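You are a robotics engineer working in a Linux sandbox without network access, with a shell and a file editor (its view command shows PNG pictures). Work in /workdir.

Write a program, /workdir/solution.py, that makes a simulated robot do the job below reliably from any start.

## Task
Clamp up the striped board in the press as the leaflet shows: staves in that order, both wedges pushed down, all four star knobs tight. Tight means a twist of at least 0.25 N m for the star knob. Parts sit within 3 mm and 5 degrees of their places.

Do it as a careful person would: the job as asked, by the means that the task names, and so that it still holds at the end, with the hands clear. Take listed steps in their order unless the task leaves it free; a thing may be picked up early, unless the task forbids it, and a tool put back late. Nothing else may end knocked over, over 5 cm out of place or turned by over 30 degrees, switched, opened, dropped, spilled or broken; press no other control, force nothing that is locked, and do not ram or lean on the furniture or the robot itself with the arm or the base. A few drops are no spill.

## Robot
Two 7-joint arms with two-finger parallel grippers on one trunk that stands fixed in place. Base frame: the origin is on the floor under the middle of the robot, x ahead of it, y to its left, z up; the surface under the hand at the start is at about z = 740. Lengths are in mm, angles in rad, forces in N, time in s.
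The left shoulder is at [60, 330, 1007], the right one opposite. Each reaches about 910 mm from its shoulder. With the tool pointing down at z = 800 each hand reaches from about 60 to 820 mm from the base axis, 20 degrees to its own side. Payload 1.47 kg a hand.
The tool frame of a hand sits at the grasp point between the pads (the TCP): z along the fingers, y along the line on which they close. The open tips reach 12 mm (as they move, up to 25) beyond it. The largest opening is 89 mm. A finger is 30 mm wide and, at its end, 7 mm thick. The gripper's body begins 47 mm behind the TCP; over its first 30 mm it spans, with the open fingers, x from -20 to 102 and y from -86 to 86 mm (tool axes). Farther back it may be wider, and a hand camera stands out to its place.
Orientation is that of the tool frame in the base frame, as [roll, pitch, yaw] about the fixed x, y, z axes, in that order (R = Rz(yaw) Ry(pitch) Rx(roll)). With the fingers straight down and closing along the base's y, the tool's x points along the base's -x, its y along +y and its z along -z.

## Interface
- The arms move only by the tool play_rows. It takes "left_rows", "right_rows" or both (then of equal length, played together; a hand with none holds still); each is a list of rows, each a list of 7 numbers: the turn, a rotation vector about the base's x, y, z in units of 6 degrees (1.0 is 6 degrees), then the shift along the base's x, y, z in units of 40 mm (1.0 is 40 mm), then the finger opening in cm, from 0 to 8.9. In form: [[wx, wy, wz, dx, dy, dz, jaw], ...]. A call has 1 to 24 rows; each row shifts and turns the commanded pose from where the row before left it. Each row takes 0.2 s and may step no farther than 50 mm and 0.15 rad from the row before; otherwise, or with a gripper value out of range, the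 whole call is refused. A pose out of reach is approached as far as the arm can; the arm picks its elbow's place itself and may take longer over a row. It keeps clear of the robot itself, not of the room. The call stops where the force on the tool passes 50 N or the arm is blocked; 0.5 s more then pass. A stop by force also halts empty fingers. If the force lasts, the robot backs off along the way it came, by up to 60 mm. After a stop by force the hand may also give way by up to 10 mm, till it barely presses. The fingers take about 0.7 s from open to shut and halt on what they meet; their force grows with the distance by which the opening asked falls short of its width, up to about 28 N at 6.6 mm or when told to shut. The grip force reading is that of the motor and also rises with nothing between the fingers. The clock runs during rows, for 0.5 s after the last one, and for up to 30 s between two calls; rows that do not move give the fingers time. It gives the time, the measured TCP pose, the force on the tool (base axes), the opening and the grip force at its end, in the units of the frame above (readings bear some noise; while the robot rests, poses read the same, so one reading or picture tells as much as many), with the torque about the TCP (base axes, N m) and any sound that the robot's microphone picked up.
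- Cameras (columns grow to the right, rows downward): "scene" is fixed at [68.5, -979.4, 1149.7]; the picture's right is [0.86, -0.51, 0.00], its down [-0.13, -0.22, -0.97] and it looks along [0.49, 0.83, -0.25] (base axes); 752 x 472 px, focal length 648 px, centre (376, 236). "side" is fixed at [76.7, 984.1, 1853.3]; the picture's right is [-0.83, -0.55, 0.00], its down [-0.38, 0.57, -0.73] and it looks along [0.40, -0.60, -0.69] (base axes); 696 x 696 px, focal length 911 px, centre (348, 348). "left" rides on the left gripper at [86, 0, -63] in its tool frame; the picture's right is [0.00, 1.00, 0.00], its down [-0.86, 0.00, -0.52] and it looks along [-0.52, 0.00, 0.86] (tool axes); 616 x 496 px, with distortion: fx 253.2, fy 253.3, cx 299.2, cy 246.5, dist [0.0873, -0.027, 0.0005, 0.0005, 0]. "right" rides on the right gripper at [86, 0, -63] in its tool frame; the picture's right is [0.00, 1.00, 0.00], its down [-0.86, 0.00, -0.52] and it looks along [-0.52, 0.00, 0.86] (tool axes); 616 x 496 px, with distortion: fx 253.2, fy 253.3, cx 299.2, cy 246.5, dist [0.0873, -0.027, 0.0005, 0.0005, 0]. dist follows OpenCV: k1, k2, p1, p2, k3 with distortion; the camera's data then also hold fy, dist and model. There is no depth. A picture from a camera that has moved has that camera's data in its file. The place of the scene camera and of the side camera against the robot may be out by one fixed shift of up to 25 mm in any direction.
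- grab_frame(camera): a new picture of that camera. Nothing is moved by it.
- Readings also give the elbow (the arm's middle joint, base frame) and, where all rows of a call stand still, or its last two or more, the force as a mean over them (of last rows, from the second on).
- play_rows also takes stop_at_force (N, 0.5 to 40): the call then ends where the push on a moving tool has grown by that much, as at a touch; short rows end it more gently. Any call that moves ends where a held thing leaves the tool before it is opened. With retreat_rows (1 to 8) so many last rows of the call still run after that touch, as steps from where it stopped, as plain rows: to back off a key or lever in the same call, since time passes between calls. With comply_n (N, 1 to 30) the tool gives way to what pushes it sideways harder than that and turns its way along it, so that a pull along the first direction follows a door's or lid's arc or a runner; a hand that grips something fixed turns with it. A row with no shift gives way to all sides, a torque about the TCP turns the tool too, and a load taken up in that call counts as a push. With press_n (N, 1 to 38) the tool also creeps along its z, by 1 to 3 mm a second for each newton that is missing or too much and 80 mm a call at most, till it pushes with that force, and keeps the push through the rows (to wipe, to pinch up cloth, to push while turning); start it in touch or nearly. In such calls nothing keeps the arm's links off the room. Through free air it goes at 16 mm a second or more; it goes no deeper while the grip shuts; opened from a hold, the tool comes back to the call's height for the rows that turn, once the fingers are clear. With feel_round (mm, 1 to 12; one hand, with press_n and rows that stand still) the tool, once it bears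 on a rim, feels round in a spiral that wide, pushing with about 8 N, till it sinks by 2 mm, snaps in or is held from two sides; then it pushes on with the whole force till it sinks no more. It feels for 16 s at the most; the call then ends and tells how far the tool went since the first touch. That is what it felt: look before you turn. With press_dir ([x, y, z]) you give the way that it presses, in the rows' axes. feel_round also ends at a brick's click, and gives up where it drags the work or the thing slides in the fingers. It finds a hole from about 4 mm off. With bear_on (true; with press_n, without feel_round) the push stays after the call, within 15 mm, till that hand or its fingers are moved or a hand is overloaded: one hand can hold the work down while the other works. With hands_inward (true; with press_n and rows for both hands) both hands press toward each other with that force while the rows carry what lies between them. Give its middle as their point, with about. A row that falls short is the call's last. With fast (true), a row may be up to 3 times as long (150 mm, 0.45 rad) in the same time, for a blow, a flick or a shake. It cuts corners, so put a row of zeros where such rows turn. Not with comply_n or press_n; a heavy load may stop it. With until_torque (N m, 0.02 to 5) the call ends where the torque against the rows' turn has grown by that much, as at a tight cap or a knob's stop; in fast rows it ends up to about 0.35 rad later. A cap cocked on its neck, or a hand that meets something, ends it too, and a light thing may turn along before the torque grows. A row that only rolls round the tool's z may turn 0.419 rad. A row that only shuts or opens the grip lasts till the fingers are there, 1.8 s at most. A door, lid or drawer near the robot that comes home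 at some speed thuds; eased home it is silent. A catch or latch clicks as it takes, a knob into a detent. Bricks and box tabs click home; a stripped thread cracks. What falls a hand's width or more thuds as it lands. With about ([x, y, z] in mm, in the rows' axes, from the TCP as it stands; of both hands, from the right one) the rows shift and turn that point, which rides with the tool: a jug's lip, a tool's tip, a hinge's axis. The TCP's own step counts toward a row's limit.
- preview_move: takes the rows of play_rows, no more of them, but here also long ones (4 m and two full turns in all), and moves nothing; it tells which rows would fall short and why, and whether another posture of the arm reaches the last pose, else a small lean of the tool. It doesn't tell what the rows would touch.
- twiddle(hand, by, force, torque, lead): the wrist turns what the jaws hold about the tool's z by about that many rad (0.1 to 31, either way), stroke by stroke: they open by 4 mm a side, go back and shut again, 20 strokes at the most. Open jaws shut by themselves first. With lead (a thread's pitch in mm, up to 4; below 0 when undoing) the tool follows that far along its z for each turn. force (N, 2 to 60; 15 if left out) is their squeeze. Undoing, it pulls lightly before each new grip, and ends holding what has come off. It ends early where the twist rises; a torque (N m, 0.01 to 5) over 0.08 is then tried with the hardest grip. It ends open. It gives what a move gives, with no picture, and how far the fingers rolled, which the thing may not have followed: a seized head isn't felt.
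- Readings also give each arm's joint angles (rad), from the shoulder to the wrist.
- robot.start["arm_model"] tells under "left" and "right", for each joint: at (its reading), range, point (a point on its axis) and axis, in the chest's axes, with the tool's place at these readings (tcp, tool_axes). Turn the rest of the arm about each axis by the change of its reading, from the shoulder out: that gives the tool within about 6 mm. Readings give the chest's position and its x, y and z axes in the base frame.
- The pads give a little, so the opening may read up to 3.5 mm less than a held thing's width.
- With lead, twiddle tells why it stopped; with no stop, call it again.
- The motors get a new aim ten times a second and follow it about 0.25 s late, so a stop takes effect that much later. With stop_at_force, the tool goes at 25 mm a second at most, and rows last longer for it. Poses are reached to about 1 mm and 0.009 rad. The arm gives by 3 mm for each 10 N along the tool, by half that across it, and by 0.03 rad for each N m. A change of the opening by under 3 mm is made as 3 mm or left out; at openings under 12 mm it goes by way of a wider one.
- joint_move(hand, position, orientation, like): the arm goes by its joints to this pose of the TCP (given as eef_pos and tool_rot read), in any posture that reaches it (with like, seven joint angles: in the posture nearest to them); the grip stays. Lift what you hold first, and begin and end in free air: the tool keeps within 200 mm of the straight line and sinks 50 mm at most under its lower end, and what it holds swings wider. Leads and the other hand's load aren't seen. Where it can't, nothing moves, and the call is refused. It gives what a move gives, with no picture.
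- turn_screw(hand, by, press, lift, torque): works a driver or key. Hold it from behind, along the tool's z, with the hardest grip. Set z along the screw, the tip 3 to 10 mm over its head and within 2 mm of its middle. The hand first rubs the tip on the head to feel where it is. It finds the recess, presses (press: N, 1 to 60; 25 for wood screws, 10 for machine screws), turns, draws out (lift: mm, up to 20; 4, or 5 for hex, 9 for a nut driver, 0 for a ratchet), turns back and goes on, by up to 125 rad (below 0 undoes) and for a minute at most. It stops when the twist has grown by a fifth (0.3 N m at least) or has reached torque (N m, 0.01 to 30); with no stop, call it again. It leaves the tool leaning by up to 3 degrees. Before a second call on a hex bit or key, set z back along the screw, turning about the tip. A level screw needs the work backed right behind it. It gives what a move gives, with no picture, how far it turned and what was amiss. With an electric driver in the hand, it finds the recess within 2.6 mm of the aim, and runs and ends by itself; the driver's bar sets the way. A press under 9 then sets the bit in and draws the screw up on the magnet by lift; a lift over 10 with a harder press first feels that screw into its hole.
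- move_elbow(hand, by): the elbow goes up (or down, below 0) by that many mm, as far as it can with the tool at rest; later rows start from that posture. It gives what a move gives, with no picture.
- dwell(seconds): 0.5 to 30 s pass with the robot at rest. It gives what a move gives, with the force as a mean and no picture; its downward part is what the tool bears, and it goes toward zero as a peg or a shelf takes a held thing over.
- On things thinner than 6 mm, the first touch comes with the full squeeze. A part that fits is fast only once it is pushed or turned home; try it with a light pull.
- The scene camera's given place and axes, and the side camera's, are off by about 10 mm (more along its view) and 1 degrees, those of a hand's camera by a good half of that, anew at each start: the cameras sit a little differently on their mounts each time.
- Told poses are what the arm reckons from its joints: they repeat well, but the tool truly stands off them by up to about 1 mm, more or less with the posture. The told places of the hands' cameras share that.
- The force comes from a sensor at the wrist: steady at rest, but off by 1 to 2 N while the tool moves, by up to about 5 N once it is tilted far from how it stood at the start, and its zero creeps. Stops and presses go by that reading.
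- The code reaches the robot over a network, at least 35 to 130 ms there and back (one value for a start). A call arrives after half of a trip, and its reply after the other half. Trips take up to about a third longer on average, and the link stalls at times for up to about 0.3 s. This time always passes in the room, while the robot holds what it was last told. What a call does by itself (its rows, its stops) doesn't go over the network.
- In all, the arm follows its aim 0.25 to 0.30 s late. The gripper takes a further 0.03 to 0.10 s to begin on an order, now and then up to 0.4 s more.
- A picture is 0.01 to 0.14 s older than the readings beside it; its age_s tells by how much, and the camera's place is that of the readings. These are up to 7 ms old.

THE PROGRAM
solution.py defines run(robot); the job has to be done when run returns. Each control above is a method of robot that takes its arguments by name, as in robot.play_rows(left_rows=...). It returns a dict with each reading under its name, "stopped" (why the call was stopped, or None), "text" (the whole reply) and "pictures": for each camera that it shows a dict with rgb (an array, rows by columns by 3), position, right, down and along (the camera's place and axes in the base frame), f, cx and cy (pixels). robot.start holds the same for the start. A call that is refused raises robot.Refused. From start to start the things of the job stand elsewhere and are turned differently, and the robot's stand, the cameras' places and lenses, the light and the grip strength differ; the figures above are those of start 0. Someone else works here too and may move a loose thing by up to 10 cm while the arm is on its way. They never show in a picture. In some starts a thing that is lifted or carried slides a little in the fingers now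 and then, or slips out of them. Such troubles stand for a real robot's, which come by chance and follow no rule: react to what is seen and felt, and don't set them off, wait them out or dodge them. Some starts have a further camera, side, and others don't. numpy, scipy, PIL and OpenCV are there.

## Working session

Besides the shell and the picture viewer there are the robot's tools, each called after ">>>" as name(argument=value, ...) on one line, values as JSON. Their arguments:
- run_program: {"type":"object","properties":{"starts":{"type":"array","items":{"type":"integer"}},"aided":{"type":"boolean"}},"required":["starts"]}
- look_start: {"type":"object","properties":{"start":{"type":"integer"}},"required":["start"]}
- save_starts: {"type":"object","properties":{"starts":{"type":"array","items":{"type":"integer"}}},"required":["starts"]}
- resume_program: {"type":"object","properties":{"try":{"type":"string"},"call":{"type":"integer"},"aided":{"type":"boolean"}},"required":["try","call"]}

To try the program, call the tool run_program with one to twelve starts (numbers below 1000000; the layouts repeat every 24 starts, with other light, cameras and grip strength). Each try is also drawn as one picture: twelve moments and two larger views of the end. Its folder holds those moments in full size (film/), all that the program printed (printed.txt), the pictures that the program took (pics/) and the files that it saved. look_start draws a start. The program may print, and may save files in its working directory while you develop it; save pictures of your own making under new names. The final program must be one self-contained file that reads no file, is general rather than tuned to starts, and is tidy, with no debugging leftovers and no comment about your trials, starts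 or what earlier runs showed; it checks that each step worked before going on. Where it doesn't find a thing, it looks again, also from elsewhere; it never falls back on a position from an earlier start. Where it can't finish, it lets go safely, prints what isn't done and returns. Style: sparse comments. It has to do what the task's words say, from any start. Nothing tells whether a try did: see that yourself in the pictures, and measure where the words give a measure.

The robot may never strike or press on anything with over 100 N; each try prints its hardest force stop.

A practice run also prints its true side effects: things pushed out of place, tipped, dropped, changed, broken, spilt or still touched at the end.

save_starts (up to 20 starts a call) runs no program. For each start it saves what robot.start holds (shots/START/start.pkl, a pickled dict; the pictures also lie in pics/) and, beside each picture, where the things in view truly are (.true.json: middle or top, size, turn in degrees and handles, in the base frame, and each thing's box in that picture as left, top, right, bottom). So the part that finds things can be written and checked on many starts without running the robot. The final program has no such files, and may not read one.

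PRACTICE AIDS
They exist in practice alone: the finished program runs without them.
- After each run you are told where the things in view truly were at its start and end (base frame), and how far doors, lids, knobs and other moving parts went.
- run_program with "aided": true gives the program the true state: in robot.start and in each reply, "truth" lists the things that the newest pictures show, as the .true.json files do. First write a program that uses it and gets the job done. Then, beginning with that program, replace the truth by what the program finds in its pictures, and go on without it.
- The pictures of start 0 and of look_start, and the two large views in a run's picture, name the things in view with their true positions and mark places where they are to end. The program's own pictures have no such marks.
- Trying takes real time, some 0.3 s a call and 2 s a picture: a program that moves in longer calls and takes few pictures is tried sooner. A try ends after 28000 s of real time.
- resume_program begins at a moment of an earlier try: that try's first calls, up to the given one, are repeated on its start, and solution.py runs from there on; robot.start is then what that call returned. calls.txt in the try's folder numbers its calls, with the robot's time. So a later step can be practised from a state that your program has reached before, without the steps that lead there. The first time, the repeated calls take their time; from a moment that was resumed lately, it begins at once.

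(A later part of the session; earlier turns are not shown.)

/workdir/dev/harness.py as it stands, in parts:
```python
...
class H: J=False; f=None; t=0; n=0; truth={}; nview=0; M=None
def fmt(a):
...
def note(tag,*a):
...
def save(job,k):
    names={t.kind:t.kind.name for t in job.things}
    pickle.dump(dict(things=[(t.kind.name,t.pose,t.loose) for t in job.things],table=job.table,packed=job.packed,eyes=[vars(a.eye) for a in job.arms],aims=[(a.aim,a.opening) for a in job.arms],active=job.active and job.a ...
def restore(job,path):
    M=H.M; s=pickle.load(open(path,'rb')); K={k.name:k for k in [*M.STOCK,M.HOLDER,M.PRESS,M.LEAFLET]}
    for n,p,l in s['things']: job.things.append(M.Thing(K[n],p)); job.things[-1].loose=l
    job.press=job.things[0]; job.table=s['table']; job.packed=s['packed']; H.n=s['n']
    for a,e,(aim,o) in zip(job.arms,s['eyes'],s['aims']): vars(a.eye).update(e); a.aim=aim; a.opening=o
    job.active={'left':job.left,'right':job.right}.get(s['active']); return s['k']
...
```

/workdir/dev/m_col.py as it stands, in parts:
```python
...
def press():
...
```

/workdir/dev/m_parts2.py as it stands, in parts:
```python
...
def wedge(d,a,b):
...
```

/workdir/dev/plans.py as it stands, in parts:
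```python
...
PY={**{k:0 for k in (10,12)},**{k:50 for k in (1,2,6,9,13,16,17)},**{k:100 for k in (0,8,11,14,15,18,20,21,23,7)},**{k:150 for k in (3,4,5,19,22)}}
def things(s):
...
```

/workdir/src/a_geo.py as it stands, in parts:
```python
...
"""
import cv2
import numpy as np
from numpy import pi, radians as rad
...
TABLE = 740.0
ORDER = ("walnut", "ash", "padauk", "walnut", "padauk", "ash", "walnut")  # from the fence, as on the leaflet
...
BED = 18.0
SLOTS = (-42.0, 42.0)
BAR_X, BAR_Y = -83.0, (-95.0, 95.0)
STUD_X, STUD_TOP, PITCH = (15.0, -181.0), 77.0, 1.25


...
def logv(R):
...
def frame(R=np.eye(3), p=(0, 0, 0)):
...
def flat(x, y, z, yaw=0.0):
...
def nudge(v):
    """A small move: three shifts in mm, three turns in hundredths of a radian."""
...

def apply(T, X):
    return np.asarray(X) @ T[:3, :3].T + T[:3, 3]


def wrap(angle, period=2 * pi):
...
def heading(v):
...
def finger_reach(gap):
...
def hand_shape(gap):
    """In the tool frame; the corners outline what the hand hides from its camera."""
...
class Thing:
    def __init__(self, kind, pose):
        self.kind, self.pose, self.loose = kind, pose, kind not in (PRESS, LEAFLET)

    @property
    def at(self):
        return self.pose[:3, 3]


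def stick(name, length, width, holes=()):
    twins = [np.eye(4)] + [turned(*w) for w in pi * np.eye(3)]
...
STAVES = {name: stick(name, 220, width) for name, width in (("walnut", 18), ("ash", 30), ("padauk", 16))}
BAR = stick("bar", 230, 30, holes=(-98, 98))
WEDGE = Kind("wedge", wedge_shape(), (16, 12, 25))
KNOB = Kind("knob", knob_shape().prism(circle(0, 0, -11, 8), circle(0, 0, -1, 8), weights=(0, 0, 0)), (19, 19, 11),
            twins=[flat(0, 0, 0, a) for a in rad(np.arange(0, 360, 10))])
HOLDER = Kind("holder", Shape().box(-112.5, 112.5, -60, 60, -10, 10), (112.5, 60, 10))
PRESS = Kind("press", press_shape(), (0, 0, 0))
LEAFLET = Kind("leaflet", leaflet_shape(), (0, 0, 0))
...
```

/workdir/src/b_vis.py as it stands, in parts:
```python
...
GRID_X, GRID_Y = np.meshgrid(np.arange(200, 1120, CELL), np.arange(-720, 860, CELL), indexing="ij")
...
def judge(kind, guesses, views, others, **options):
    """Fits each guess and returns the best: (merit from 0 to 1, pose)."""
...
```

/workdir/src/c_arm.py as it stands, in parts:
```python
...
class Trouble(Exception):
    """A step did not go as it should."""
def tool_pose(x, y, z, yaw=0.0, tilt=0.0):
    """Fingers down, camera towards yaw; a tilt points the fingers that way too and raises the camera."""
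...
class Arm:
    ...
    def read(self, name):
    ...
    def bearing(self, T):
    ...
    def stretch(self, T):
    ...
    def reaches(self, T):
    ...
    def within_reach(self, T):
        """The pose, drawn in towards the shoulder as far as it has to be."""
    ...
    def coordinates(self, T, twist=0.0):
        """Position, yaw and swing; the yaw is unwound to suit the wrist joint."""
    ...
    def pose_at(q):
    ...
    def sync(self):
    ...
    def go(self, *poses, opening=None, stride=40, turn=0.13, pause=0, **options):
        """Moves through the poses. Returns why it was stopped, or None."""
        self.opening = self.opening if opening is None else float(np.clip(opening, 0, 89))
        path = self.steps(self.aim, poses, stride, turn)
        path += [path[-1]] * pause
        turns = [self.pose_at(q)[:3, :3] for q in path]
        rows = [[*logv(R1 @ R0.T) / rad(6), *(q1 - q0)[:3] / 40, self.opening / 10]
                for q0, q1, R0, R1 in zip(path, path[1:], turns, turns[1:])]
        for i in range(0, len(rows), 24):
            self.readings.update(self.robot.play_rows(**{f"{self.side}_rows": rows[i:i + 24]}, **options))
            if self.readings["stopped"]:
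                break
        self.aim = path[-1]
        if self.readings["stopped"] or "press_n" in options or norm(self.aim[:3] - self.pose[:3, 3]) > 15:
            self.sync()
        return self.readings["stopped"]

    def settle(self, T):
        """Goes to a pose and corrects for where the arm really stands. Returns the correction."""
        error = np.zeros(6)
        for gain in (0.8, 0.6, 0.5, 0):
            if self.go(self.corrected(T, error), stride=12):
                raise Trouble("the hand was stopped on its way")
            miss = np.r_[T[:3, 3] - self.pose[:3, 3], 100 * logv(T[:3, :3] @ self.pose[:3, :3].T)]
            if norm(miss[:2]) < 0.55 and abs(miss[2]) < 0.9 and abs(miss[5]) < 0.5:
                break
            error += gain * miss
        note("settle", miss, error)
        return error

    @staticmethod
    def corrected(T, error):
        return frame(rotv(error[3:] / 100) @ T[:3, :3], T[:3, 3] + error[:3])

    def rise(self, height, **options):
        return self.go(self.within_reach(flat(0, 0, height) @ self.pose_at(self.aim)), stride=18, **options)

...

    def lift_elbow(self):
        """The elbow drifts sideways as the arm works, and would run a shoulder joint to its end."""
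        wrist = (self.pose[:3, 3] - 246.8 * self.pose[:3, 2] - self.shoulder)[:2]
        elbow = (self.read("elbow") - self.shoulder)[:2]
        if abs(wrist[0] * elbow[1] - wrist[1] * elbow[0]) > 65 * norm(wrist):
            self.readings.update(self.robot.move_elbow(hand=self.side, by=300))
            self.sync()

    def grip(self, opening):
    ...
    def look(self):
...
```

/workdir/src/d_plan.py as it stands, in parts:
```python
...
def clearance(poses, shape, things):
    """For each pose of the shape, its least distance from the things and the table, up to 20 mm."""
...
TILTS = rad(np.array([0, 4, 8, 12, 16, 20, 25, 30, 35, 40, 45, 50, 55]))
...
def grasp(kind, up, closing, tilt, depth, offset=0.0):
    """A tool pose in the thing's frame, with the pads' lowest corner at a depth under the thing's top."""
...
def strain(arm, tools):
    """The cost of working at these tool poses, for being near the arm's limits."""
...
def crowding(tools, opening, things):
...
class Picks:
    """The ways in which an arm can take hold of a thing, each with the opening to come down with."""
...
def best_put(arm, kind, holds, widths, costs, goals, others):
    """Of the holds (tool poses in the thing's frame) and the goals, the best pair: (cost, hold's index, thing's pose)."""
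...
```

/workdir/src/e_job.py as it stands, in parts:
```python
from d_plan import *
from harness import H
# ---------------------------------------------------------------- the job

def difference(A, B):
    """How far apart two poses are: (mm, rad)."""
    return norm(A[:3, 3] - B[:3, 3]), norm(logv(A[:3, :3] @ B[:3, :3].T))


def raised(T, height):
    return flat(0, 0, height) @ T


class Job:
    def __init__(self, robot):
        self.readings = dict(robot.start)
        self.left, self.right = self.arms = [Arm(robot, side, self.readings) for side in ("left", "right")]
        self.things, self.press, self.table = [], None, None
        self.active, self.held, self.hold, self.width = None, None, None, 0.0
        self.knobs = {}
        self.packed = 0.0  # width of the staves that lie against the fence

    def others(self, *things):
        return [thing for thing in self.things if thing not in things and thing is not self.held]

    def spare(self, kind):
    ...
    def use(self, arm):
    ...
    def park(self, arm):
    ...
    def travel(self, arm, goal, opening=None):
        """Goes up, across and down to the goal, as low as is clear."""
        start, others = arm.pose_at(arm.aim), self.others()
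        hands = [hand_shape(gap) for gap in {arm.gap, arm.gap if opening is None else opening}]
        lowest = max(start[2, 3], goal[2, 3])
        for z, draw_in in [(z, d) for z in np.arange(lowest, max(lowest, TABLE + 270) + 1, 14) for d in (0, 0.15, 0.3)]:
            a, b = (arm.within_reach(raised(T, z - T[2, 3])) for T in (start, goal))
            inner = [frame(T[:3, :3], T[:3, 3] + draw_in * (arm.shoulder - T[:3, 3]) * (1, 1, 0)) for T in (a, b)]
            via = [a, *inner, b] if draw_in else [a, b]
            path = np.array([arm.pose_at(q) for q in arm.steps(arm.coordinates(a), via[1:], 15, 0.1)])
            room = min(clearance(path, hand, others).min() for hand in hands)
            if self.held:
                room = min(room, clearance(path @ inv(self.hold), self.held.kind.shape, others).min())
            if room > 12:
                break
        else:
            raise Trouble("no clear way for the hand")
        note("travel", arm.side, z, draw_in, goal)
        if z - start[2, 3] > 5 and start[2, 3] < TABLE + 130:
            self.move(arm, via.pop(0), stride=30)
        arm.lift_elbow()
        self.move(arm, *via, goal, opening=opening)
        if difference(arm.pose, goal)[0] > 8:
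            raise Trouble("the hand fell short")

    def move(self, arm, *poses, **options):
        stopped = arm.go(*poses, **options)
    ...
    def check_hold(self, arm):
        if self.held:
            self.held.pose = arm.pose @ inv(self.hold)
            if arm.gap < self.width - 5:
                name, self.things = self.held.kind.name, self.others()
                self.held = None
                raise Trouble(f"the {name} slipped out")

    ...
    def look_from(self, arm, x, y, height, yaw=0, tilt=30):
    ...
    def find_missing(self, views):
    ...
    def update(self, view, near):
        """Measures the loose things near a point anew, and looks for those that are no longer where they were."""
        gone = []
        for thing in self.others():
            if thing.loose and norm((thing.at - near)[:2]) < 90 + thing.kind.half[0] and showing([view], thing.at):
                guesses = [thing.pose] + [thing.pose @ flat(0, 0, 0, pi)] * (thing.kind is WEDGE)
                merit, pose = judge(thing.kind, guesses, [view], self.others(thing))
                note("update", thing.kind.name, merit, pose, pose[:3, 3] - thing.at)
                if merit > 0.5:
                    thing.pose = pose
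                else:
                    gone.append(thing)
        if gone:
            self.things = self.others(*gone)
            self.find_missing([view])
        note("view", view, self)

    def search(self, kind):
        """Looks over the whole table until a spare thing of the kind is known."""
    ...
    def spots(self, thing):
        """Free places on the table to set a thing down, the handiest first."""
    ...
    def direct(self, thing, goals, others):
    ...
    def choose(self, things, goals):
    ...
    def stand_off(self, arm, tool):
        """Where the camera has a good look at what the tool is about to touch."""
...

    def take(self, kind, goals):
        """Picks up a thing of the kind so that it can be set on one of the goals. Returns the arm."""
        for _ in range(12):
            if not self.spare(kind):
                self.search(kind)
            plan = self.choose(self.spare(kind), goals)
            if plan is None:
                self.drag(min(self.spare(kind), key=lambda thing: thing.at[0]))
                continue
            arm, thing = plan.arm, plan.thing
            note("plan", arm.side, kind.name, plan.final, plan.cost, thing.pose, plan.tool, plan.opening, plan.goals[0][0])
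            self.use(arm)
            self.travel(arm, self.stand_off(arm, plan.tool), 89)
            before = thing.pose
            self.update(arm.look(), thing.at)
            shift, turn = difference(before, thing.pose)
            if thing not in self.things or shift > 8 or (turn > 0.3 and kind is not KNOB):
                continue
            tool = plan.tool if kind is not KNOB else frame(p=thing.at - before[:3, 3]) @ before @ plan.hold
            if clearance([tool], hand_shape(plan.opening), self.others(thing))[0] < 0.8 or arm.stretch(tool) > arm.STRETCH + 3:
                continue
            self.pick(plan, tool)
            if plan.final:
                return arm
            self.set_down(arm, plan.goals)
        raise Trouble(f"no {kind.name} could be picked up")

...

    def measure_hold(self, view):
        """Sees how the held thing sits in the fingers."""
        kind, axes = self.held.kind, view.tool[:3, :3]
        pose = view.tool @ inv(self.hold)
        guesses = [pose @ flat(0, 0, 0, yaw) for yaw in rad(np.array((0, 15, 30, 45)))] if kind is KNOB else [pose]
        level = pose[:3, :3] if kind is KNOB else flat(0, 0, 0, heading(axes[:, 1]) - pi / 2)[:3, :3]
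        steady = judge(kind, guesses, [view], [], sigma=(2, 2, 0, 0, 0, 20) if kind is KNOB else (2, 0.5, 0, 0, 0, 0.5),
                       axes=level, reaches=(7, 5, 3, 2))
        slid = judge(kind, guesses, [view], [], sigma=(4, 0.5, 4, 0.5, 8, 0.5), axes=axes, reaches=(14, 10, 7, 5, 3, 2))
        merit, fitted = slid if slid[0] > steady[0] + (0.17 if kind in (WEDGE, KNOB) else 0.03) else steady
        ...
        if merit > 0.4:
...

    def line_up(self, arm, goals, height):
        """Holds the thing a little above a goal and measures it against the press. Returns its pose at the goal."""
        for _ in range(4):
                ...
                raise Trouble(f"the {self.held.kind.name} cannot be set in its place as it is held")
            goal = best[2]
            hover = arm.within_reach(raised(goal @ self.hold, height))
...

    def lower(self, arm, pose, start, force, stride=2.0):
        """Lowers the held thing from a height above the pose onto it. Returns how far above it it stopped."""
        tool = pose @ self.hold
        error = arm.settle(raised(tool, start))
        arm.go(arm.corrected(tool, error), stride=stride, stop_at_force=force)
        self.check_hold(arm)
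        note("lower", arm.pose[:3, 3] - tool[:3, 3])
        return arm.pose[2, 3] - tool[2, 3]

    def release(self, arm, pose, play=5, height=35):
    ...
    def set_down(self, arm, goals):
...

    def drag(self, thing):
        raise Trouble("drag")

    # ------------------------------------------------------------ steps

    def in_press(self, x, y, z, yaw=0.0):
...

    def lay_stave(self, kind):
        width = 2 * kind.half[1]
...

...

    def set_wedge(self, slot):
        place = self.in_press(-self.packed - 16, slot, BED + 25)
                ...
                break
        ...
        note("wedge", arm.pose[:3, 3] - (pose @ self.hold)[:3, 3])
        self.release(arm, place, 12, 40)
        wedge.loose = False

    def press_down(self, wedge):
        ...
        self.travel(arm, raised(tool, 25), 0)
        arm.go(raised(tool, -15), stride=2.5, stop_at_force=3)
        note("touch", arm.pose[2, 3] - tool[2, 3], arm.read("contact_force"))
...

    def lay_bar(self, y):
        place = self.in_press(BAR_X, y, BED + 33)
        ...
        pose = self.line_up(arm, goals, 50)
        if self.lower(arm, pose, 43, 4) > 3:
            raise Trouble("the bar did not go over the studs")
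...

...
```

```bash
cd /workdir; cp -r src tmp/src_bak1; python - <<'E'
import re
def sub(path,old,new,count=1):
    s=open(path).read(); assert old in s,(path,old); open(path,'w').write(s.replace(old,new) if count==0 else s.replace(old,new,count))
def between(path,a,b,new):
    s=open(path).read(); i=s.index(a); j=s.index(b,i) if b else len(s); open(path,'w').write(s[:i]+new+s[j:])
A='src/c_arm.py'; J='src/e_job.py'
sub(A,'''        if self.readings["stopped"] or "press_n" in options or norm(self.aim[:3] - self.pose[:3, 3]) > 15:''','''        shift, turn = difference(self.pose, self.target)
        if self.readings["stopped"] or shift > 5 or turn > 0.04:''')
between(A,'    def settle(self, T):','    def lift_elbow','''    def settle(self, T):
        """Goes to a pose and corrects the aim for where the arm really stands."""
        for gain in (0.8, 0.6, 0.5, 0):
            if self.go(T, stride=12):
                raise Trouble("the hand was stopped on its way")
            miss = self.coordinates(self.pose) - self.aim
            if norm(miss[:2]) < 0.55 and abs(miss[2]) < 0.9 and abs(miss[3]) < 0.005:
                break
            self.aim = self.aim + gain * miss
        note("settle", miss[:3], miss[3:] * 100)

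    def rise(self, height):
        return self.go(self.within_reach(raised(self.target, height)), stride=18)

    def touch(self, shift, force, stride=1.0):
        """Moves by a shift until something stops the hand. Returns whether it did."""
        return bool(self.go(frame(p=shift) @ self.target, stride=stride, stop_at_force=force))

''')
sub(A,'''    @property
    def gap(self):''','''    @property
    def target(self):
        return self.pose_at(self.aim)

    @property
    def gap(self):''')
sub('src/a_geo.py','''def apply(T, X):''','''def raised(T, height):
    return flat(0, 0, height) @ T


def swung(T, pivot, angle):
    """The pose, turned about an upright axis through the pivot."""
    return flat(*pivot, angle) @ flat(*-pivot) @ T


def difference(A, B):
    """How far apart two poses are: (mm, rad)."""
    return norm(A[:3, 3] - B[:3, 3]), norm(logv(A[:3, :3] @ B[:3, :3].T))


def apply(T, X):''')
between(J,'def difference(A, B):','class Job','')
sub(J,'from harness import H\n','')
sub(J,'arm.pose_at(arm.aim)','arm.target',0)
sub(J,'''        self.move(arm, *via, goal, opening=opening)
        if difference(arm.pose, goal)[0] > 8:
            raise Trouble("the hand fell short")''','''        self.move(arm, *via, goal, opening=opening)
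        if difference(arm.pose, goal)[0] > 5:
            self.move(arm, goal)
        if difference(arm.pose, goal)[0] > 8:
            raise Trouble("the hand fell short")''')
sub(J,'''                name, self.things = self.held.kind.name, self.others()
                self.held = None
                raise Trouble(f"the {name} slipped out")''','''                self.things, self.dropped, self.held = self.others(), self.held, None
                raise Trouble(f"the {self.dropped.kind.name} slipped out")''')
sub(J,'''self.active, self.held, self.hold, self.width = None, None, None, 0.0
''','''self.active, self.held, self.hold, self.width = None, None, None, 0.0
        self.dropped = None
''')
sub(J,'''        if gone:
            self.things = self.others(*gone)
            self.find_missing([view])
''','''        self.things = self.others(*gone)
        self.find_missing([view])
''')
between(J,'    def take(self, kind, goals):','    def measure_hold','''    def still_there(self, arm, thing, tool):
        """Has a close look before the tool goes to a thing. Returns how far it lies off, or None if it was moved."""
        self.use(arm)
        self.travel(arm, self.stand_off(arm, tool), 89)
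        before = thing.pose
        self.update(arm.look(), thing.at)
        shift, turn = difference(before, thing.pose)
        if thing in self.things and shift < 8 and (turn < 0.3 or thing.kind is KNOB):
            return frame(p=thing.at - before[:3, 3]) if thing.kind is KNOB else thing.pose @ inv(before)

    def take(self, kind, goals):
        """Picks up a thing of the kind so that it can be set on one of the goals. Returns the arm."""
        if self.held:
            if self.held.kind is kind and self.way_to_put(goals):
                return self.active
            self.set_down(self.active, self.spots(self.held)[:80])
        for _ in range(12):
            if self.dropped:
                self.find_dropped()
            if not self.spare(kind):
                self.search(kind)
            plan = self.choose(self.spare(kind), goals)
            if plan is None:
                self.shove(self.spare(kind))
                continue
            arm, thing, tool = plan.arm, plan.thing, plan.tool
            note("plan", arm.side, kind.name, plan.final, plan.cost, thing.pose, plan.tool, plan.opening, plan.goals[0][0])
            offset = self.still_there(arm, thing, tool)
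            if offset is None:
                continue
            tool = offset @ tool
            if clearance([tool], hand_shape(plan.opening), self.others(thing))[0] < 0.8 or arm.stretch(tool) > arm.STRETCH + 3:
                continue
            self.pick(plan, tool)
            if plan.final:
                return arm
            self.set_down(arm, plan.goals)
        raise Trouble(f"no {kind.name} could be picked up")

    def descend(self, arm, tool, height=30):
        """Brings empty fingers down to a pose, feeling their way."""
        arm.settle(raised(tool, height))
        if arm.go(tool, stride=5, stop_at_force=6):
            arm.rise(60)
            raise Trouble("the fingers met something on their way down")

    def pick(self, plan, tool):
        arm, thing = plan.arm, plan.thing
        arm.go(arm.within_reach(raised(tool, 50)), opening=plan.opening)
        self.descend(arm, tool, 34)
        arm.grip(0)
        note("gap", arm.gap, plan.width)
        least, most = (20, 42) if thing.kind is WEDGE and not plan.final else (plan.width - 4, plan.width + 2.5)
        if not least < arm.gap < most:
            arm.grip(max(plan.opening, arm.gap + 6))
            arm.rise(60)
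            raise Trouble(f"the fingers did not close on the {thing.kind.name}")
        slip = inv(tool) @ arm.pose
        slip = nudge((slip[0, 3], 0, slip[2, 3], 0, 100 * logv(slip[:3, :3])[1], 0))
        self.held, self.hold, self.width = thing, inv(thing.pose) @ tool @ slip, arm.gap
        self.move(arm, arm.within_reach(raised(arm.target, 30)), stride=10)

    def shove(self, things):
        """Pushes or draws one of the sticks to where it can be picked up."""
        ways = [way for thing in things for way in shoves(self.arms, thing, self.others(thing))]
        if not ways:
            raise Trouble(f"the {things[0].kind.name} cannot be reached")
        _, arm, thing, opening, start, shift, pose = min(ways, key=lambda way: way[0])
        note("shove", arm.side, thing.kind.name, thing.pose, opening, start, shift, pose)
        offset = self.still_there(arm, thing, start)
        if offset is not None:
            arm.go(arm.within_reach(raised(offset @ start, 50)), opening=opening)
            self.descend(arm, offset @ start)
            arm.touch(shift, 10, 5)
            arm.go(frame(p=-4 * shift / norm(shift)) @ arm.target)
            arm.rise(50)
            thing.pose = offset @ pose

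    def find_dropped(self):
        thing, self.dropped = self.dropped, None
        arm = self.active
        x, y, _ = thing.at
        note("dropped", thing.kind.name, thing.pose)
        views = [self.look_from(arm, x, y, 170, np.degrees(arm.bearing(thing.pose)) + yaw, 15) for yaw in (-70, 0, 70)]
        self.find_missing(views)

''')
between(J,'    def line_up(self','            goal = best[2]','''    def way_to_put(self, goals):
        return best_put(self.active, self.held.kind, self.hold[None], np.array([self.width]), np.zeros(1), goals, self.others())

    def line_up(self, arm, goals, height):
        """Holds the thing a little above a goal and measures it against the press. Returns its pose at the goal."""
        for _ in range(4):
            best = self.way_to_put(goals)
            if best is None:
                raise Trouble(f"the {self.held.kind.name} cannot be set in its place as it is held")
''')
sub(J,'''        error = arm.settle(raised(tool, start))
        arm.go(arm.corrected(tool, error), stride=stride, stop_at_force=force)
''','''        arm.settle(raised(tool, start))
        self.check_hold(arm)
        arm.go(tool, stride=stride, stop_at_force=force)
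''')
between(J,'    def drag(self','    # ------------------------------------------------------------ steps','')
between(J,'    def lay_stave(self','    def set_wedge','''    def off_place(self, thing, place):
        """How a thing lies against its place: shifts along the press's axes, and the turn."""
        turn = min(difference(thing.pose @ twin, place)[1] for twin in thing.kind.twins)
        return (thing.at - place[:3, 3]) @ self.press.pose[:3, :3], turn

    def confirm(self, thing, place, most=2.7):
        """Looks whether a thing sits in its place."""
        view = self.active.look()
        merit, thing.pose = judge(thing.kind, [place], [view], self.others(thing), sigma=(3, 3, 3, 3, 3, 3))
        shift, turn = self.off_place(thing, place)
        note("confirm", thing.kind.name, merit, shift, turn)
        note("view", view, self)
        if merit < 0.45 or norm(shift) > most or turn > 0.08:
            self.things, self.dropped = self.others(thing), thing
            raise Trouble(f"the {thing.kind.name} is not in its place")
        thing.pose, thing.loose = place, False

    def lay_stave(self, kind):
        width = 2 * kind.half[1]
        place = self.in_press(-self.packed - width / 2, 0, BED + 11, pi / 2)
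        if self.dropped:
            self.find_dropped()
        for stave in self.spare(kind):
            shift, turn = self.off_place(stave, place)
            if stave is not self.held and norm(shift[1:]) < 4 and turn < 0.12 and -165 < shift[0] - self.packed - width < 0:
                break
        else:
            gaps = [gap for gap in (11, 13, 18, 28, 40, 55, 70, 85) if self.packed + gap + width < 159.5]
            goals = [(frame(p=-gap * self.press.pose[:3, 0]) @ place, gap / 40) for gap in gaps]
            arm = self.take(kind, goals)
            stave, pose = self.held, self.line_up(arm, goals, 36)
            if self.lower(arm, pose, 26, 3) > 3:
                raise Trouble("the stave came down on something")
            self.release(arm, pose, 3.5)
        self.push_home(stave, place)
        self.confirm(stave, place)
        self.packed += width

    def push_home(self, stave, place):
        """Pushes a stave along the bed until it lies against the fence or the stave before it."""
        half, others = stave.kind.half[1], self.others(stave)
        x0, x1 = (apply(inv(self.press.pose), T[:3, 3])[0] - half for T in (stave.pose, place))
        choices = []
        for arm in self.arms:
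            for opening, opening_cost in ((60, 0), (0, 1.5)):
                for tilt in TILTS[:7]:
                    tip = finger_reach(opening)
                    front, low = tip * np.sin(tilt) + 15 * np.cos(tilt), tip * np.cos(tilt) + 15 * np.sin(tilt)
                    start, end = (self.press.pose @ tool_pose(x - front, 0, BED + 3.5 + low, 0, tilt) for x in (x0 - 5, x1))
                    cost = strain(arm, end) + crowding([start], opening, others)[0] + 6 * tilt + opening_cost + 4 * (arm is not self.active)
                    choices.append((cost, arm, opening, start, end))
        cost, arm, opening, start, end = min(choices, key=lambda choice: choice[0])
        if not np.isfinite(cost):
            raise Trouble("the stave cannot be pushed home")
        self.use(arm)
        self.travel(arm, raised(start, 34), opening)
        self.descend(arm, start)
        ahead = self.press.pose[:3, 0]
        if not arm.go(frame(p=-4 * ahead) @ end, stride=5, stop_at_force=8):
            arm.touch(9 * ahead, 7)
        note("pushed", (end[:3, 3] - arm.pose[:3, 3]) @ ahead, arm.read("contact_force"))
        arm.go(frame(p=-4 * ahead) @ arm.pose)
        stave.pose = place
        arm.rise(60)

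''')
sub(J,'''        self.release(arm, place, 12, 40)
        wedge.loose = False
''','''        self.release(arm, place, 12, 55)
        self.confirm(wedge, place, 6)
''')
between(J,'        arm.go(raised(tool, -15), stride=2.5','    def lay_bar','''        arm.settle(raised(tool, 22))
        arm.go(raised(tool, -6), stride=2.5, stop_at_force=3)
        note("touch", arm.pose[2, 3] - tool[2, 3], arm.read("contact_force"))
        pressed = arm.go(raised(tool, -20), stride=1, stop_at_force=30)
        height = arm.pose[2, 3] - tool[2, 3]
        note("pressed", height, arm.read("contact_force"))
        arm.rise(30)
        if not pressed or height > 3:
            raise Trouble("the wedge is not down")

''')
between(J,'        if self.lower(arm, pose, 43, 4) > 3:',None,'''        for dx, dy in AROUND:
            if self.lower(arm, frame(p=(dx, dy, 0)) @ pose, 43, 4) < 3:
                break
            arm.go(raised(pose @ self.hold, 45), stride=5)
        else:
            raise Trouble("the bar did not go over the studs")
        self.release(arm, place, 12, 60)
        self.confirm(bar, place)

    def start_knob(self, stud):
        goals = [(self.in_press(*stud, STUD_TOP + 11), 0)]
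        arm = self.take(KNOB, goals)
        knob, pose = self.held, self.line_up(arm, goals, 14)
        for dx, dy in AROUND:
            if self.lower(arm, frame(p=(dx, dy, -10)) @ pose, 15, 4, stride=1.2) < 6:
                break
        else:
            raise Trouble("the knob did not go onto its stud")
        note("started", inv(self.press.pose) @ knob.pose)
        self.release(arm, self.in_press(*stud, THREAD_TOP), 12, 45)
        self.knob_height(knob)
        knob.loose, self.knobs[stud] = False, knob

    def knob_height(self, knob):
        """Looks how high a knob sits on its stud."""
        view = self.active.look()
        guesses = [knob.pose @ flat(0, 0, 0, yaw) for yaw in rad(np.array((0, 15, 30, 45)))]
        merit, pose = judge(KNOB, guesses, [view], self.others(knob), sigma=(0.4, 0.4, 5, 0, 0, 20))
        note("knob", merit, inv(self.press.pose) @ pose, knob.at[2] - TABLE)
        note("view", view, self)
        if merit < 0.4:
            self.things, self.dropped = self.others(knob), knob
            raise Trouble("the knob is not on its stud")
        return pose[2, 3] - TABLE

    def arc(self, knob):
        """The longest clockwise stroke round a knob: the arm, its first tool pose and the angle."""
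        yaws, best = rad(np.arange(175, -176, -5)), (-np.inf,)
        for arm in self.arms:
            base = flat(*knob.at, arm.bearing(knob.pose))
            for tilt in TILTS[:8]:
                hold = grasp(KNOB, np.array([0, 0, 1.0]), np.array([0, -1.0, 0]), tilt, 14 + 6 * np.sin(tilt))
                tools = np.array([base @ flat(0, 0, 0, yaw) @ hold for yaw in yaws])
                ok = arm.reaches(tools) & (clearance(tools, hand_shape(46), self.others(knob)) > 1.5)
                for a, b in np.flatnonzero(np.diff(np.r_[0, ok, 0])).reshape(-1, 2):
                    worth = np.log(b - a) - 1.5 * tilt + 0.2 * (arm is self.active)
                    best = max(best, (worth, arm, tools[a], yaws[a] - yaws[b - 1]), key=lambda choice: choice[0])
        if best[0] < 1:
            raise Trouble("there is no room to turn the knob")
        return best[1:]

    def stroke(self, arm, knob, span, torque):
        """Grips a knob and turns it by the span, or until it takes the torque. Returns the angle and the torque."""
        zero, start, yaw = arm.read("wrist_torque")[2], arm.target, arm.aim[3]
        arm.grip(0)
        if not 30 < arm.gap < 42:
            arm.grip(50)
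            raise Trouble("the fingers did not close on the knob")
        angles = np.linspace(0, span, int(span / 0.27) + 2)[1:]
        path = [raised(swung(start, knob.at, -angle), -PITCH * angle / 2 / pi) for angle in angles]
        free = knob.at[2] - TABLE - PITCH * span / 2 / pi > THREAD_SEAT + 0.5
        stopped = arm.go(*path, turn=0.3 if free else 0.1, fast=bool(free), until_torque=0.6 * torque + 0.1 * free)
        twist = arm.read("wrist_torque")[2] - zero
        for _ in range(20 if stopped else 0):
            if twist > torque or yaw - arm.aim[3] > span:
                break
            arm.go(swung(arm.target, knob.at, -0.035))
            twist = arm.read("wrist_torque")[2] - zero
        angle = yaw - arm.aim[3]
        arm.grip(50)
        return angle, twist

    def screw(self, stud, torque, height=THREAD_SEAT - 4):
        """Turns a knob clockwise until it takes the torque or is down to the height."""
        knob = self.knobs[stud]
        arm, tool, span = self.arc(knob)
        note("arc", arm.side, span, tool)
        self.use(arm)
        self.travel(arm, raised(tool, 40), 50)
        self.descend(arm, tool)
        while True:
            left = (knob.at[2] - TABLE - height) / PITCH * 2 * pi
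            angle, twist = self.stroke(arm, knob, min(span, max(left, 0.3)), torque)
            tool, knob.pose = (raised(T, -PITCH * angle / 2 / pi) for T in (tool, knob.pose))
            note("stroke", angle, twist, knob.at[2] - TABLE)
            if twist > torque or left - angle < 0.3:
                break
            arm.go(*[swung(tool, knob.at, -a) for a in np.linspace(angle, 0, int(angle / 0.38) + 2)[1:]], turn=0.42, fast=True)
            arm.sync()
            arm.go(tool)
        arm.rise(45)
        seen = self.knob_height(knob)
        if twist < torque and height < THREAD_SEAT or seen > max(height, THREAD_SEAT) + 2.7:
            knob.pose[2, 3] = TABLE + max(seen, THREAD_SEAT)
            raise Trouble("the knob did not go down its thread")

    def steps(self):
        yield "find the press and the parts", self.survey
        for n, name in enumerate(ORDER):
            yield f"lay stave {n + 1} ({name})", partial(self.lay_stave, STAVES[name])
        for slot in SLOTS:
            yield "set a wedge", partial(self.set_wedge, slot)
        yield "push the wedges down", lambda: [self.press_down(t) for t in self.things * 2 if t.kind is WEDGE]
        for y in BAR_Y:
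            yield "lay a bar", partial(self.lay_bar, y)
        for y in BAR_Y:
            # One knob alone would lever the bar up, so both come down before either is tightened.
            back, front = ((x, y) for x in STUD_X)
            yield "put on a front knob", partial(self.start_knob, front)
            yield "run it down", partial(self.screw, front, SNUG, THREAD_SEAT + 1.1)
            yield "put on a back knob", partial(self.start_knob, back)
            yield "run it down", partial(self.screw, back, SNUG)
            yield "tighten the front knob", partial(self.screw, front, TIGHT)
            yield "tighten the back knob", partial(self.screw, back, TIGHT)
        yield "clear the hands", lambda: self.park(self.active)
''')
sub('src/a_geo.py','''STUD_X, STUD_TOP, PITCH = (15.0, -181.0), 77.0, 1.25
''','''STUD_X, STUD_TOP = (15.0, -181.0), 77.0
THREAD_TOP, THREAD_SEAT, PITCH = 80.3, 72.7, 1.25  # heights of a knob's middle

SNUG, TIGHT = 0.22, 0.45  # N m
AROUND = [(0, 0)] + [(r * np.cos(a), r * np.sin(a)) for r in (1.2, 2.2) for a in rad((0, 180, 60, 240, 120, 300))]
''')
sub('src/a_geo.py','import cv2\n','from functools import partial\n\nimport cv2\n')
open('src/d_plan.py','a').write('''

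def shoves(arms, thing, others):
    """Ways to push or hook a stick along the table: (cost, arm, thing, opening, tool pose, shift, where it ends)."""
    level, ways = flat(*thing.at, heading(thing.pose[:3, 0])), []
    half, floor = thing.kind.half[0], apply(thing.pose, thing.kind.corners)[:, 2].min()
    room = min(clearance([raised(thing.pose, 4)], thing.kind.shape, others)[0] - 0.5, 3)
    sideways = [(side * pi / 2, offset) for side in (-1, 1) for offset in (0, -80, 80)]
    for turn, offset in [(0, 0), (pi, 0)] + sideways if half > 50 else ():
        push = level @ flat(offset, 0, 0, turn)
        ahead, opening = push[:3, 0], 60 if offset == 0 and turn % pi else 0
        starts = []
        for hook in (0, pi):
            for tilt in TILTS[::2]:
                low = finger_reach(opening) * np.cos(tilt) + 15 * np.sin(tilt)
                tools = [push @ tool_pose(-back, 0, floor + 7 + low - thing.at[2], hook, tilt) for back in range(10, 180, 2)]
                starts.append((tools[np.argmax(clearance(tools, hand_shape(opening), [thing]) > 4)], 3 * tilt))
        for distance in (30, 50, 70, 90, 120):
            if offset:
                pivot = apply(level, (-np.sign(offset) * half / 2, 0, 0))
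                pose = swung(thing.pose, pivot, np.sign(offset * turn) * np.arctan(distance / (abs(offset) + half / 2)))
            else:
                pose = frame(p=distance * ahead) @ thing.pose
            if clearance([raised(pose, 4)], thing.kind.shape, others)[0] < room or pose[0, 3] < 340:
                break
            shift, options = (distance + 4) * ahead, []
            for arm in arms:
                for start, cost in starts:
                    path = np.array([frame(p=shift * t) @ start for t in np.linspace(0, 1, 5)])
                    cost += strain(arm, path).max()
                    if np.isfinite(cost):
                        options.append((cost + crowding(path, opening, others).max(), arm, start))
            cost, arm, start = min(options, key=lambda option: option[0], default=(np.inf, None, None))
            if np.isfinite(cost):
                picks = np.concatenate([Picks(picker, Thing(thing.kind, pose), others).costs for picker in arms])
                onward = picks.min() if len(picks) else norm((pose[:3, 3] - arm.shoulder)[:2]) / 15
                ways.append((cost + onward + distance / 50 + abs(offset) / 60, arm, thing, opening, start, shift, pose))
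    return ways
''')
sub('dev/harness.py',"packed=job.packed,eyes","packed=job.packed,knobs={s:job.things.index(t) for s,t in job.knobs.items()},eyes")
sub('dev/harness.py',"job.packed=s['packed'];","job.packed=s['packed']; job.knobs={k:job.things[i] for k,i in s.get('knobs',{}).items()};")
E
grep -n "corrected\|error" src/*.py
cat > dev/t_plan.py <<'E'
from load import *
import plans
H.f=None
def layout(s):
    job=M.Job(Fake); px=780 if s==14 else 730; py=plans.PY[s]
    job.press=Thing(PRESS,flat(px,py,TABLE)); job.things=[job.press,Thing(LEAFLET,flat(px+85,py,TABLE))]; job.table=(GRID_X>245)&(abs(GRID_Y-py)<620)
    K={'wal':STAVES['walnut'],'ash':STAVES['ash'],'pad':STAVES['padauk'],'blu':BAR,'yel':WEDGE,'sta':KNOB}
    for t in plans.things(s):
        k=K.get(t['name'][:3])
        if k and abs(t['centre'][1])<760:
            a=rad(t['yaw'])+(pi/2 if k is WEDGE or (k is not KNOB and t['size'][1]>t['size'][0]) else 0); job.things.append(Thing(k,flat(*t['centre'],a)))
    kn=job.spare(KNOB); c=np.mean([t.at for t in kn],0); d=min((t.at-kn[0].at for t in kn[1:]),key=norm); a=wrap(heading(d),pi/2)
    job.things.append(Thing(HOLDER,flat(c[0],c[1],750,a)@flat(-47,0,0)))
    return job
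if __name__=='__main__':
  for s in map(int,sys.argv[1:]):
    job=layout(s); print('L',s,len(job.things))
    def do(kind,goals,place):
        for i in range(4):
            t0=time.time(); p=job.choose(job.spare(kind),goals) if job.spare(kind) else None
            if p:
                job.active=p.arm; t=p.thing
                if not p.final or p.cost>9: print('  ',kind.name,p.arm.side,p.final,'%.1f'%p.cost,fmt(p.tool),p.opening,'' if p.final else fmt(p.goals[0][0])[:14],'%.1fs'%(time.time()-t0))
                break
            ways=[w for t in job.spare(kind) for w in shoves(job.arms,t,job.others(t))]
            if not ways:
                print('  ',kind.name,'NONE',[t.at for t in job.spare(kind)])
                if not job.spare(kind): return
                t=job.spare(kind)[0]; break
            c,arm,t,o,st,sh,pose=min(ways,key=lambda w:w[0]); print('   SHOVE',kind.name,'%.1f'%c,t.at[:2],o,fmt(st),sh[:2],'turn %.0f'%np.degrees(difference(pose,t.pose)[1]),'%.1fs'%(time.time()-t0)); t.pose=pose
        t.pose=place; t.loose=False; return t
    for n in M.ORDER:
        kind=M.STAVES[n]; w=2*kind.half[1]
        goals=[(job.in_press(-job.packed-g-w/2,0,29,pi/2),g/40) for g in (11,13,18,28,40,55,70,85) if job.packed+g+w<159.5]
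        do(kind,goals,job.in_press(-job.packed-w/2,0,29,pi/2)); job.packed+=w
    for s in M.SLOTS: P=job.in_press(-162,s,43); do(M.WEDGE,[(P,0)],P)
    for s in M.BAR_Y: P=job.in_press(-83,s,51); do(M.BAR,[(P,0)],P)
    out=[]
    for x,y in ((-181,-95),(15,-95),(-181,95),(15,95)):
        P=job.in_press(x,y,88); t=do(M.KNOB,[(P,0)],job.in_press(x,y,74))
        if t: a,T,sp=job.arc(t); out.append('%s %.0f t%.0f'%(a.side[0],np.degrees(sp),np.degrees(np.arccos(-T[2,2]))))
    print('   arcs',out)
E
cd dev; (python t_plan.py 0 1 2 3 4 5 6 7 8 9 10 11 > ../tmp/a.txt 2>&1 & python t_plan.py 12 13 14 15 16 17 18 19 20 21 22 23 > ../tmp/b.txt 2>&1; wait); cat ../tmp/a.txt ../tmp/b.txt | cut -c1-150
```

```text
L 0 18
   SHOVE ash 7.7 [863. 462.] 60 <899.0 462.6 771.4 y1.0 t55.0> [-124.    -2.2] turn 0 5.2s
   arcs ['r 270 t0', 'r 100 t20', 'l 270 t0', 'l 270 t0']
L 1 18
   wedge right False 15.0 <908.3 -245.1 794.9 y1.0 t50.0> 60.0 <430.0 60.0 76 0.3s
   arcs ['r 270 t0', 'r 110 t12', 'r 270 t0', 'l 270 t0']
L 2 18
   arcs ['r 270 t0', 'r 110 t12', 'r 270 t0', 'l 270 t0']
L 3 18
   SHOVE ash 13.2 [886. 529.] 0 <903.6 444.7 773.3 y-10.0 t55.0> [-122.1   21.5] turn 42 2.4s
   wedge right False 11.3 <861.5 -259.8 796.9 y7.0 t30.0> 52.0 <430.0 60.0 76 0.5s
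   wedge right False 13.1 <856.5 -170.3 796.6 y38.0 t40.0> 52.0 <430.0 60.0 76 0.3s
   arcs ['r 270 t0', 'l 120 t12', 'l 270 t0', 'l 270 t0']
L 4 18
   SHOVE ash 3.3 [780. 416.] 60 <813.0 424.2 771.4 y14.0 t16.0> [-33.   -8.2] turn 0 2.9s
   wedge right False 13.7 <837.1 -257.9 796.3 y-46.0 t45.0> 44.0 <430.0 60.0 76 0.2s
   arcs ['r 270 t0', 'l 120 t12', 'l 270 t0', 'l 270 t0']
L 5 18
   SHOVE ash 52.5 [793. 372.] 0 <744.2 445.9 773.3 y8.0 t8.0> [33.7  4.7] turn 13 1.0s
   ash NONE [array([805. , 372.4, 751. ])]
   arcs ['r 270 t0', 'l 120 t12', 'l 270 t0', 'l 270 t0']
L 6 18
   SHOVE ash 3.9 [809. 313.] 60 <840.9 310.2 772.5 y-5.0 t25.0> [-73.7   6.4] turn 0 1.9s
   wedge right False 11.7 <835.2 -234.1 797.0 y-34.0 t35.0> 44.0 <430.0 -60.0 7 0.2s
   arcs ['r 270 t0', 'r 110 t12', 'r 270 t0', 'l 270 t0']
L 7 18
   SHOVE ash 9.0 [857. 372.] 0 <866.8 456.9 775.7 y14.0 t35.0> [-91.2 -22.7] turn 34 2.0s
   arcs ['r 270 t0', 'r 100 t20', 'l 270 t0', 'l 270 t0']
L 8 18
   arcs ['r 270 t0', 'r 100 t20', 'l 270 t0', 'l 270 t0']
L 9 18
   ash left True 16.2 <860.1 395.8 777.3 y-48.0 t55.0> 50.0  1.8s
   wedge right False 7.3 <679.0 -213.0 793.0 y18.0 t0.0> 44.0 <430.0 30.0 76 0.2s
   arcs ['r 270 t0', 'r 110 t12', 'r 270 t0', 'l 270 t0']
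L 10 18
   SHOVE walnut 15.7 [900. 337.] 0 <920.4 418.6 773.3 y4.0 t55.0> [-123.7   -8.6] turn 42 2.4s
   walnut left False 21.0 <859.5 325.5 772.2 y-44.4 t45.0> 38.0 <400.0 0.0 751 2.5s
   arcs ['r 270 t0', 'r 150 t12', 'r 270 t0', 'l 150 t12']
L 11 18
   arcs ['r 270 t0', 'r 100 t20', 'l 270 t0', 'l 270 t0']
L 12 18
   SHOVE walnut 8.6 [622. 154.] 0 <745.9 158.3 774.9 y2.0 t45.0> [-74.   -2.6] turn 0 3.6s
   walnut right False 18.9 <492.1 149.5 769.0 y-178.0 t0.0> 38.0 <430.0 60.0 75 3.1s
   arcs ['r 270 t0', 'r 150 t12', 'r 270 t0', 'l 150 t12']
L 13 18
   SHOVE ash 4.8 [821. 435.] 60 <852.9 432.8 772.9 y-4.0 t35.0> [-93.8   6.6] turn 0 5.8s
   SHOVE bar 10.7 [ 850. -305.] 0 <877.2 -386.0 774.9 y-2.0 t45.0> [-74.    2.6] turn 27 3.5s
   arcs ['r 270 t0', 'r 110 t12', 'r 270 t0', 'l 270 t0']
L 14 18
   wedge right False 14.3 <889.6 -261.0 796.3 y25.0 t45.0> 44.0 <370.0 90.0 76 0.2s
   arcs ['r 270 t0', 'r 70 t30', 'l 270 t0', 'l 110 t16']
L 15 18
   SHOVE padauk 49.4 [814. 381.] 60 <840.0 381.0 772.5 y0.0 t25.0> [-54.  -0.] turn 0 1.3s
   padauk NONE [array([764., 381., 751.])]
   wedge right False 9.8 <835.7 -366.5 796.7 y-25.0 t25.0> 52.0 <430.0 60.0 76 0.3s
   arcs ['r 270 t0', 'r 100 t20', 'l 270 t0', 'l 270 t0']
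L 16 18
   walnut right True 9.0 <615.8 -485.2 781.2 y5.0 t20.0> 38.0  0.3s
   wedge right False 17.4 <810.7 -174.3 795.5 y78.0 t50.0> 36.0 <370.0 60.0 76 0.2s
   arcs ['r 270 t0', 'r 110 t12', 'r 270 t0', 'l 270 t0']
L 17 18
   SHOVE ash 6.1 [843. 421.] 60 <870.4 437.5 772.5 y31.0 t45.0> [-106.3  -63.9] turn 0 4.4s
   SHOVE bar 46.9 [ 710. -108.] 60 <713.0 -141.9 768.1 y95.0 t0.0> [-3.  33.9] turn 0 2.1s
   bar NONE [array([707.4, -78.1, 751. ])]
   arcs ['r 270 t0', 'r 110 t12', 'r 270 t0', 'l 270 t0']
L 18 18
   walnut right True 9.0 <534.8 -405.8 781.2 y-6.0 t20.0> 38.0  0.2s
   wedge right False 11.0 <843.9 -278.2 797.1 y-25.0 t30.0> 44.0 <430.0 90.0 76 0.4s
   wedge right False 13.0 <872.9 -208.6 796.1 y23.0 t40.0> 60.0 <430.0 90.0 76 0.3s
   arcs ['r 270 t0', 'r 100 t20', 'l 270 t0', 'l 270 t0']
L 19 18
   SHOVE ash 60.5 [878. 474.] 0 <827.2 398.1 774.9 y-5.0 t45.0> [33.9 -3. ] turn 13 0.9s
   SHOVE ash 61.6 [890.  474.3] 60 <850.3 469.0 772.5 y7.5 t45.0> [33.7  4.5] turn 0 1.3s
   ash NONE [array([919.7, 478.2, 751. ])]
   arcs ['r 270 t0', 'l 120 t12', 'l 270 t0', 'l 270 t0']
L 20 18
   SHOVE ash 4.7 [815. 466.] 60 <843.3 481.0 772.9 y28.0 t35.0> [-65.3 -34.7] turn 0 6.1s
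   arcs ['r 270 t0', 'r 100 t20', 'l 270 t0', 'l 270 t0']
L 21 18
   arcs ['r 270 t0', 'r 100 t20', 'l 270 t0', 'l 270 t0']
L 22 18
   arcs ['r 270 t0', 'l 120 t12', 'l 270 t0', 'l 270 t0']
L 23 18
   SHOVE ash 6.1 [838. 470.] 60 <869.0 462.3 772.5 y-14.0 t45.0> [-120.3   30. ] turn 0 5.3s
   arcs ['r 270 t0', 'r 100 t20', 'l 270 t0', 'l 270 t0']
```

```bash
cd /workdir; cat > dev/ed.py <<'E'
def sub(path,old,new,count=1):
    s=open(path).read(); assert old in s,(path,old); open(path,'w').write(s.replace(old,new) if count==0 else s.replace(old,new,count))
def between(path,a,b,new):
    s=open(path).read(); i=s.index(a); j=s.index(b,i) if b else len(s); open(path,'w').write(s[:i]+new+s[j:])
G,V,A,P,J=['/workdir/src/'+n+'.py' for n in('a_geo','b_vis','c_arm','d_plan','e_job')]
E
cd dev; python - <<'E'
from ed import *
between(J,'''            plan = self.choose(self.spare(kind), goals)
''','    def descend','''            plan = self.choose(self.spare(kind), goals)
            if plan is None:
                self.make_room(self.spare(kind))
            elif self.pick(plan):
                if plan.final:
                    return plan.arm
                self.set_down(plan.arm, plan.goals)
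        raise Trouble(f"no {kind.name} could be picked up")

''')
sub(J,'''    def pick(self, plan, tool):
        arm, thing = plan.arm, plan.thing
''','''    def pick(self, plan):
        """Returns whether the thing was taken; it is not if a close look calls for a new plan."""
        arm, thing, tool = plan.arm, plan.thing, plan.tool
        note("plan", arm.side, thing.kind.name, plan.final, plan.cost, thing.pose, plan.tool, plan.opening, plan.goals[0][0])
        offset = self.still_there(arm, thing, tool)
        if offset is None:
            return False
        tool = offset @ tool
        if clearance([tool], hand_shape(plan.opening), self.others(thing))[0] < 0.8 or arm.stretch(tool) > arm.STRETCH + 3:
            return False
''')
between(J,'''        self.move(arm, arm.within_reach(raised(arm.target, 30)), stride=10)''','    def find_dropped','''        self.move(arm, arm.within_reach(raised(arm.target, 30)), stride=10)
        return True

    def room_plans(self, things):
        """For things that cannot be picked up as they lie: the best shove, and a plan to move a neighbour instead."""
        ways = [way for thing in things for way in shoves(self.arms, thing, self.others(thing))]
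        way = min(ways, key=lambda way: way[0], default=None)
        if way is None or way[0] > 30:
            apart = {other: min(spacing(thing, other) for thing in things) for other in self.others(*things) if other.loose}
            for other in sorted(apart, key=apart.get):
                if apart[other] < 150 and other.kind is not HOLDER:
                    plan = self.direct(other, self.spots(other)[:40], self.others(other))
                    if plan:
                        return None, plan
        return way, None

    def make_room(self, things):
        way, plan = self.room_plans(things)
        if way:
            self.shove(*way[1:])
        elif not plan:
            raise Trouble(f"the {things[0].kind.name} cannot be reached")
        elif self.pick(plan):
            self.set_down(plan.arm, plan.goals)

    def shove(self, arm, thing, opening, start, shift, pose):
        note("shove", arm.side, thing.kind.name, thing.pose, opening, start, shift, pose)
        offset = self.still_there(arm, thing, start)
        if offset is not None:
            arm.go(arm.within_reach(raised(offset @ start, 50)), opening=opening)
            self.descend(arm, offset @ start)
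            arm.touch(shift, 10, 5)
            arm.go(frame(p=-4 * shift / norm(shift)) @ arm.target)
            arm.rise(50)
            thing.pose = offset @ pose

''')
sub(P,'(30, 50, 70, 90, 120)','(30, 50, 70, 90, 120) + (150,) * (offset == 0)')
sub(P,'''def shoves(''','''def spacing(a, b):
    """Roughly how far the long axes of two things are apart."""
    p, q = (apply(thing.pose, np.linspace(-1, 1, 9)[:, None] * (thing.kind.half[0], 0, 0)) for thing in (a, b))
    return norm(p[:, None] - q, axis=2).min()


def shoves(''')
sub('t_plan.py','''            ways=[w for t in job.spare(kind) for w in shoves(job.arms,t,job.others(t))]
''','''            w,q=job.room_plans(job.spare(kind)); ways=[w] if w else []
            if q: print('   MOVE',q.thing.kind.name,q.thing.at,'%.1fs'%(time.time()-t0)); q.thing.pose=q.goals[0][0]; continue
''')
E
(python t_plan.py 5 15 10 > ../tmp/a.txt 2>&1 & python t_plan.py 17 19 > ../tmp/b.txt 2>&1; wait); cat ../tmp/a.txt ../tmp/b.txt | cut -c1-150; cd ..; cat > dev/main_dev.py <<'E'
import sys; sys.path[:0]=['/workdir/src','/workdir/dev']
from harness import *
import e_job as M
RESUME=None; LAST=99
def run(robot):
    job=M.Job(start(robot,M)); k0=restore(job,RESUME) if RESUME else 0
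    for k,(name,step) in enumerate(job.steps()):
        if k<k0 or k>LAST: continue
        if k: save(job,k)
        for attempt in range(5):
            note('STEP',k,name)
            try: step(); break
            except (M.Trouble,robot.Refused) as e:
                note('TROUBLE',str(e)); print(k,str(e)[:60])
            except Exception: note('EXC',traceback.format_exc()); print('failed in',k,name); return
        else: return
    note('DONE'); print('done')
E
cp dev/main_dev.py solution.py
```

```text
L 5 18
   SHOVE ash 52.5 [793. 372.] 0 <744.2 445.9 773.3 y8.0 t8.0> [33.7  4.7] turn 13 1.1s
   ash NONE [array([805. , 372.4, 751. ])]
   arcs ['r 270 t0', 'l 120 t12', 'l 270 t0', 'l 270 t0']
L 15 18
   MOVE ash [752. 380. 751.] 1.7s
   SHOVE padauk 3.9 [814. 381.] 60 <840.0 381.0 772.5 y0.0 t25.0> [-74.  -0.] turn 0 3.0s
   wedge right False 9.8 <835.7 -366.5 796.7 y-25.0 t25.0> 52.0 <430.0 60.0 76 0.3s
   arcs ['r 270 t0', 'r 100 t20', 'l 270 t0', 'l 270 t0']
L 10 18
   SHOVE walnut 15.7 [900. 337.] 0 <920.4 418.6 773.3 y4.0 t55.0> [-123.7   -8.6] turn 42 2.5s
   walnut left False 21.0 <859.5 325.5 772.2 y-44.4 t45.0> 38.0 <400.0 0.0 751 2.5s
   arcs ['r 270 t0', 'r 150 t12', 'r 270 t0', 'l 150 t12']
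L 17 18
   SHOVE ash 6.1 [843. 421.] 60 <870.4 437.5 772.5 y31.0 t45.0> [-106.3  -63.9] turn 0 4.7s
   MOVE knob [ 724. -260.  771.] 2.8s
   SHOVE bar 46.9 [ 710. -108.] 60 <713.0 -141.9 768.1 y95.0 t0.0> [-3.  33.9] turn 0 2.3s
   bar NONE [array([707.4, -78.1, 751. ])]
   arcs ['r 270 t0', 'r 110 t12', 'r 270 t0', 'l 270 t0']
L 19 18
   SHOVE ash 60.5 [878. 474.] 0 <827.2 398.1 774.9 y-5.0 t45.0> [33.9 -3. ] turn 13 0.9s
   SHOVE ash 61.6 [890.  474.3] 60 <850.3 469.0 772.5 y7.5 t45.0> [33.7  4.5] turn 0 1.5s
   ash NONE [array([919.7, 478.2, 751. ])]
   arcs ['r 270 t0', 'l 120 t12', 'l 270 t0', 'l 270 t0']
```

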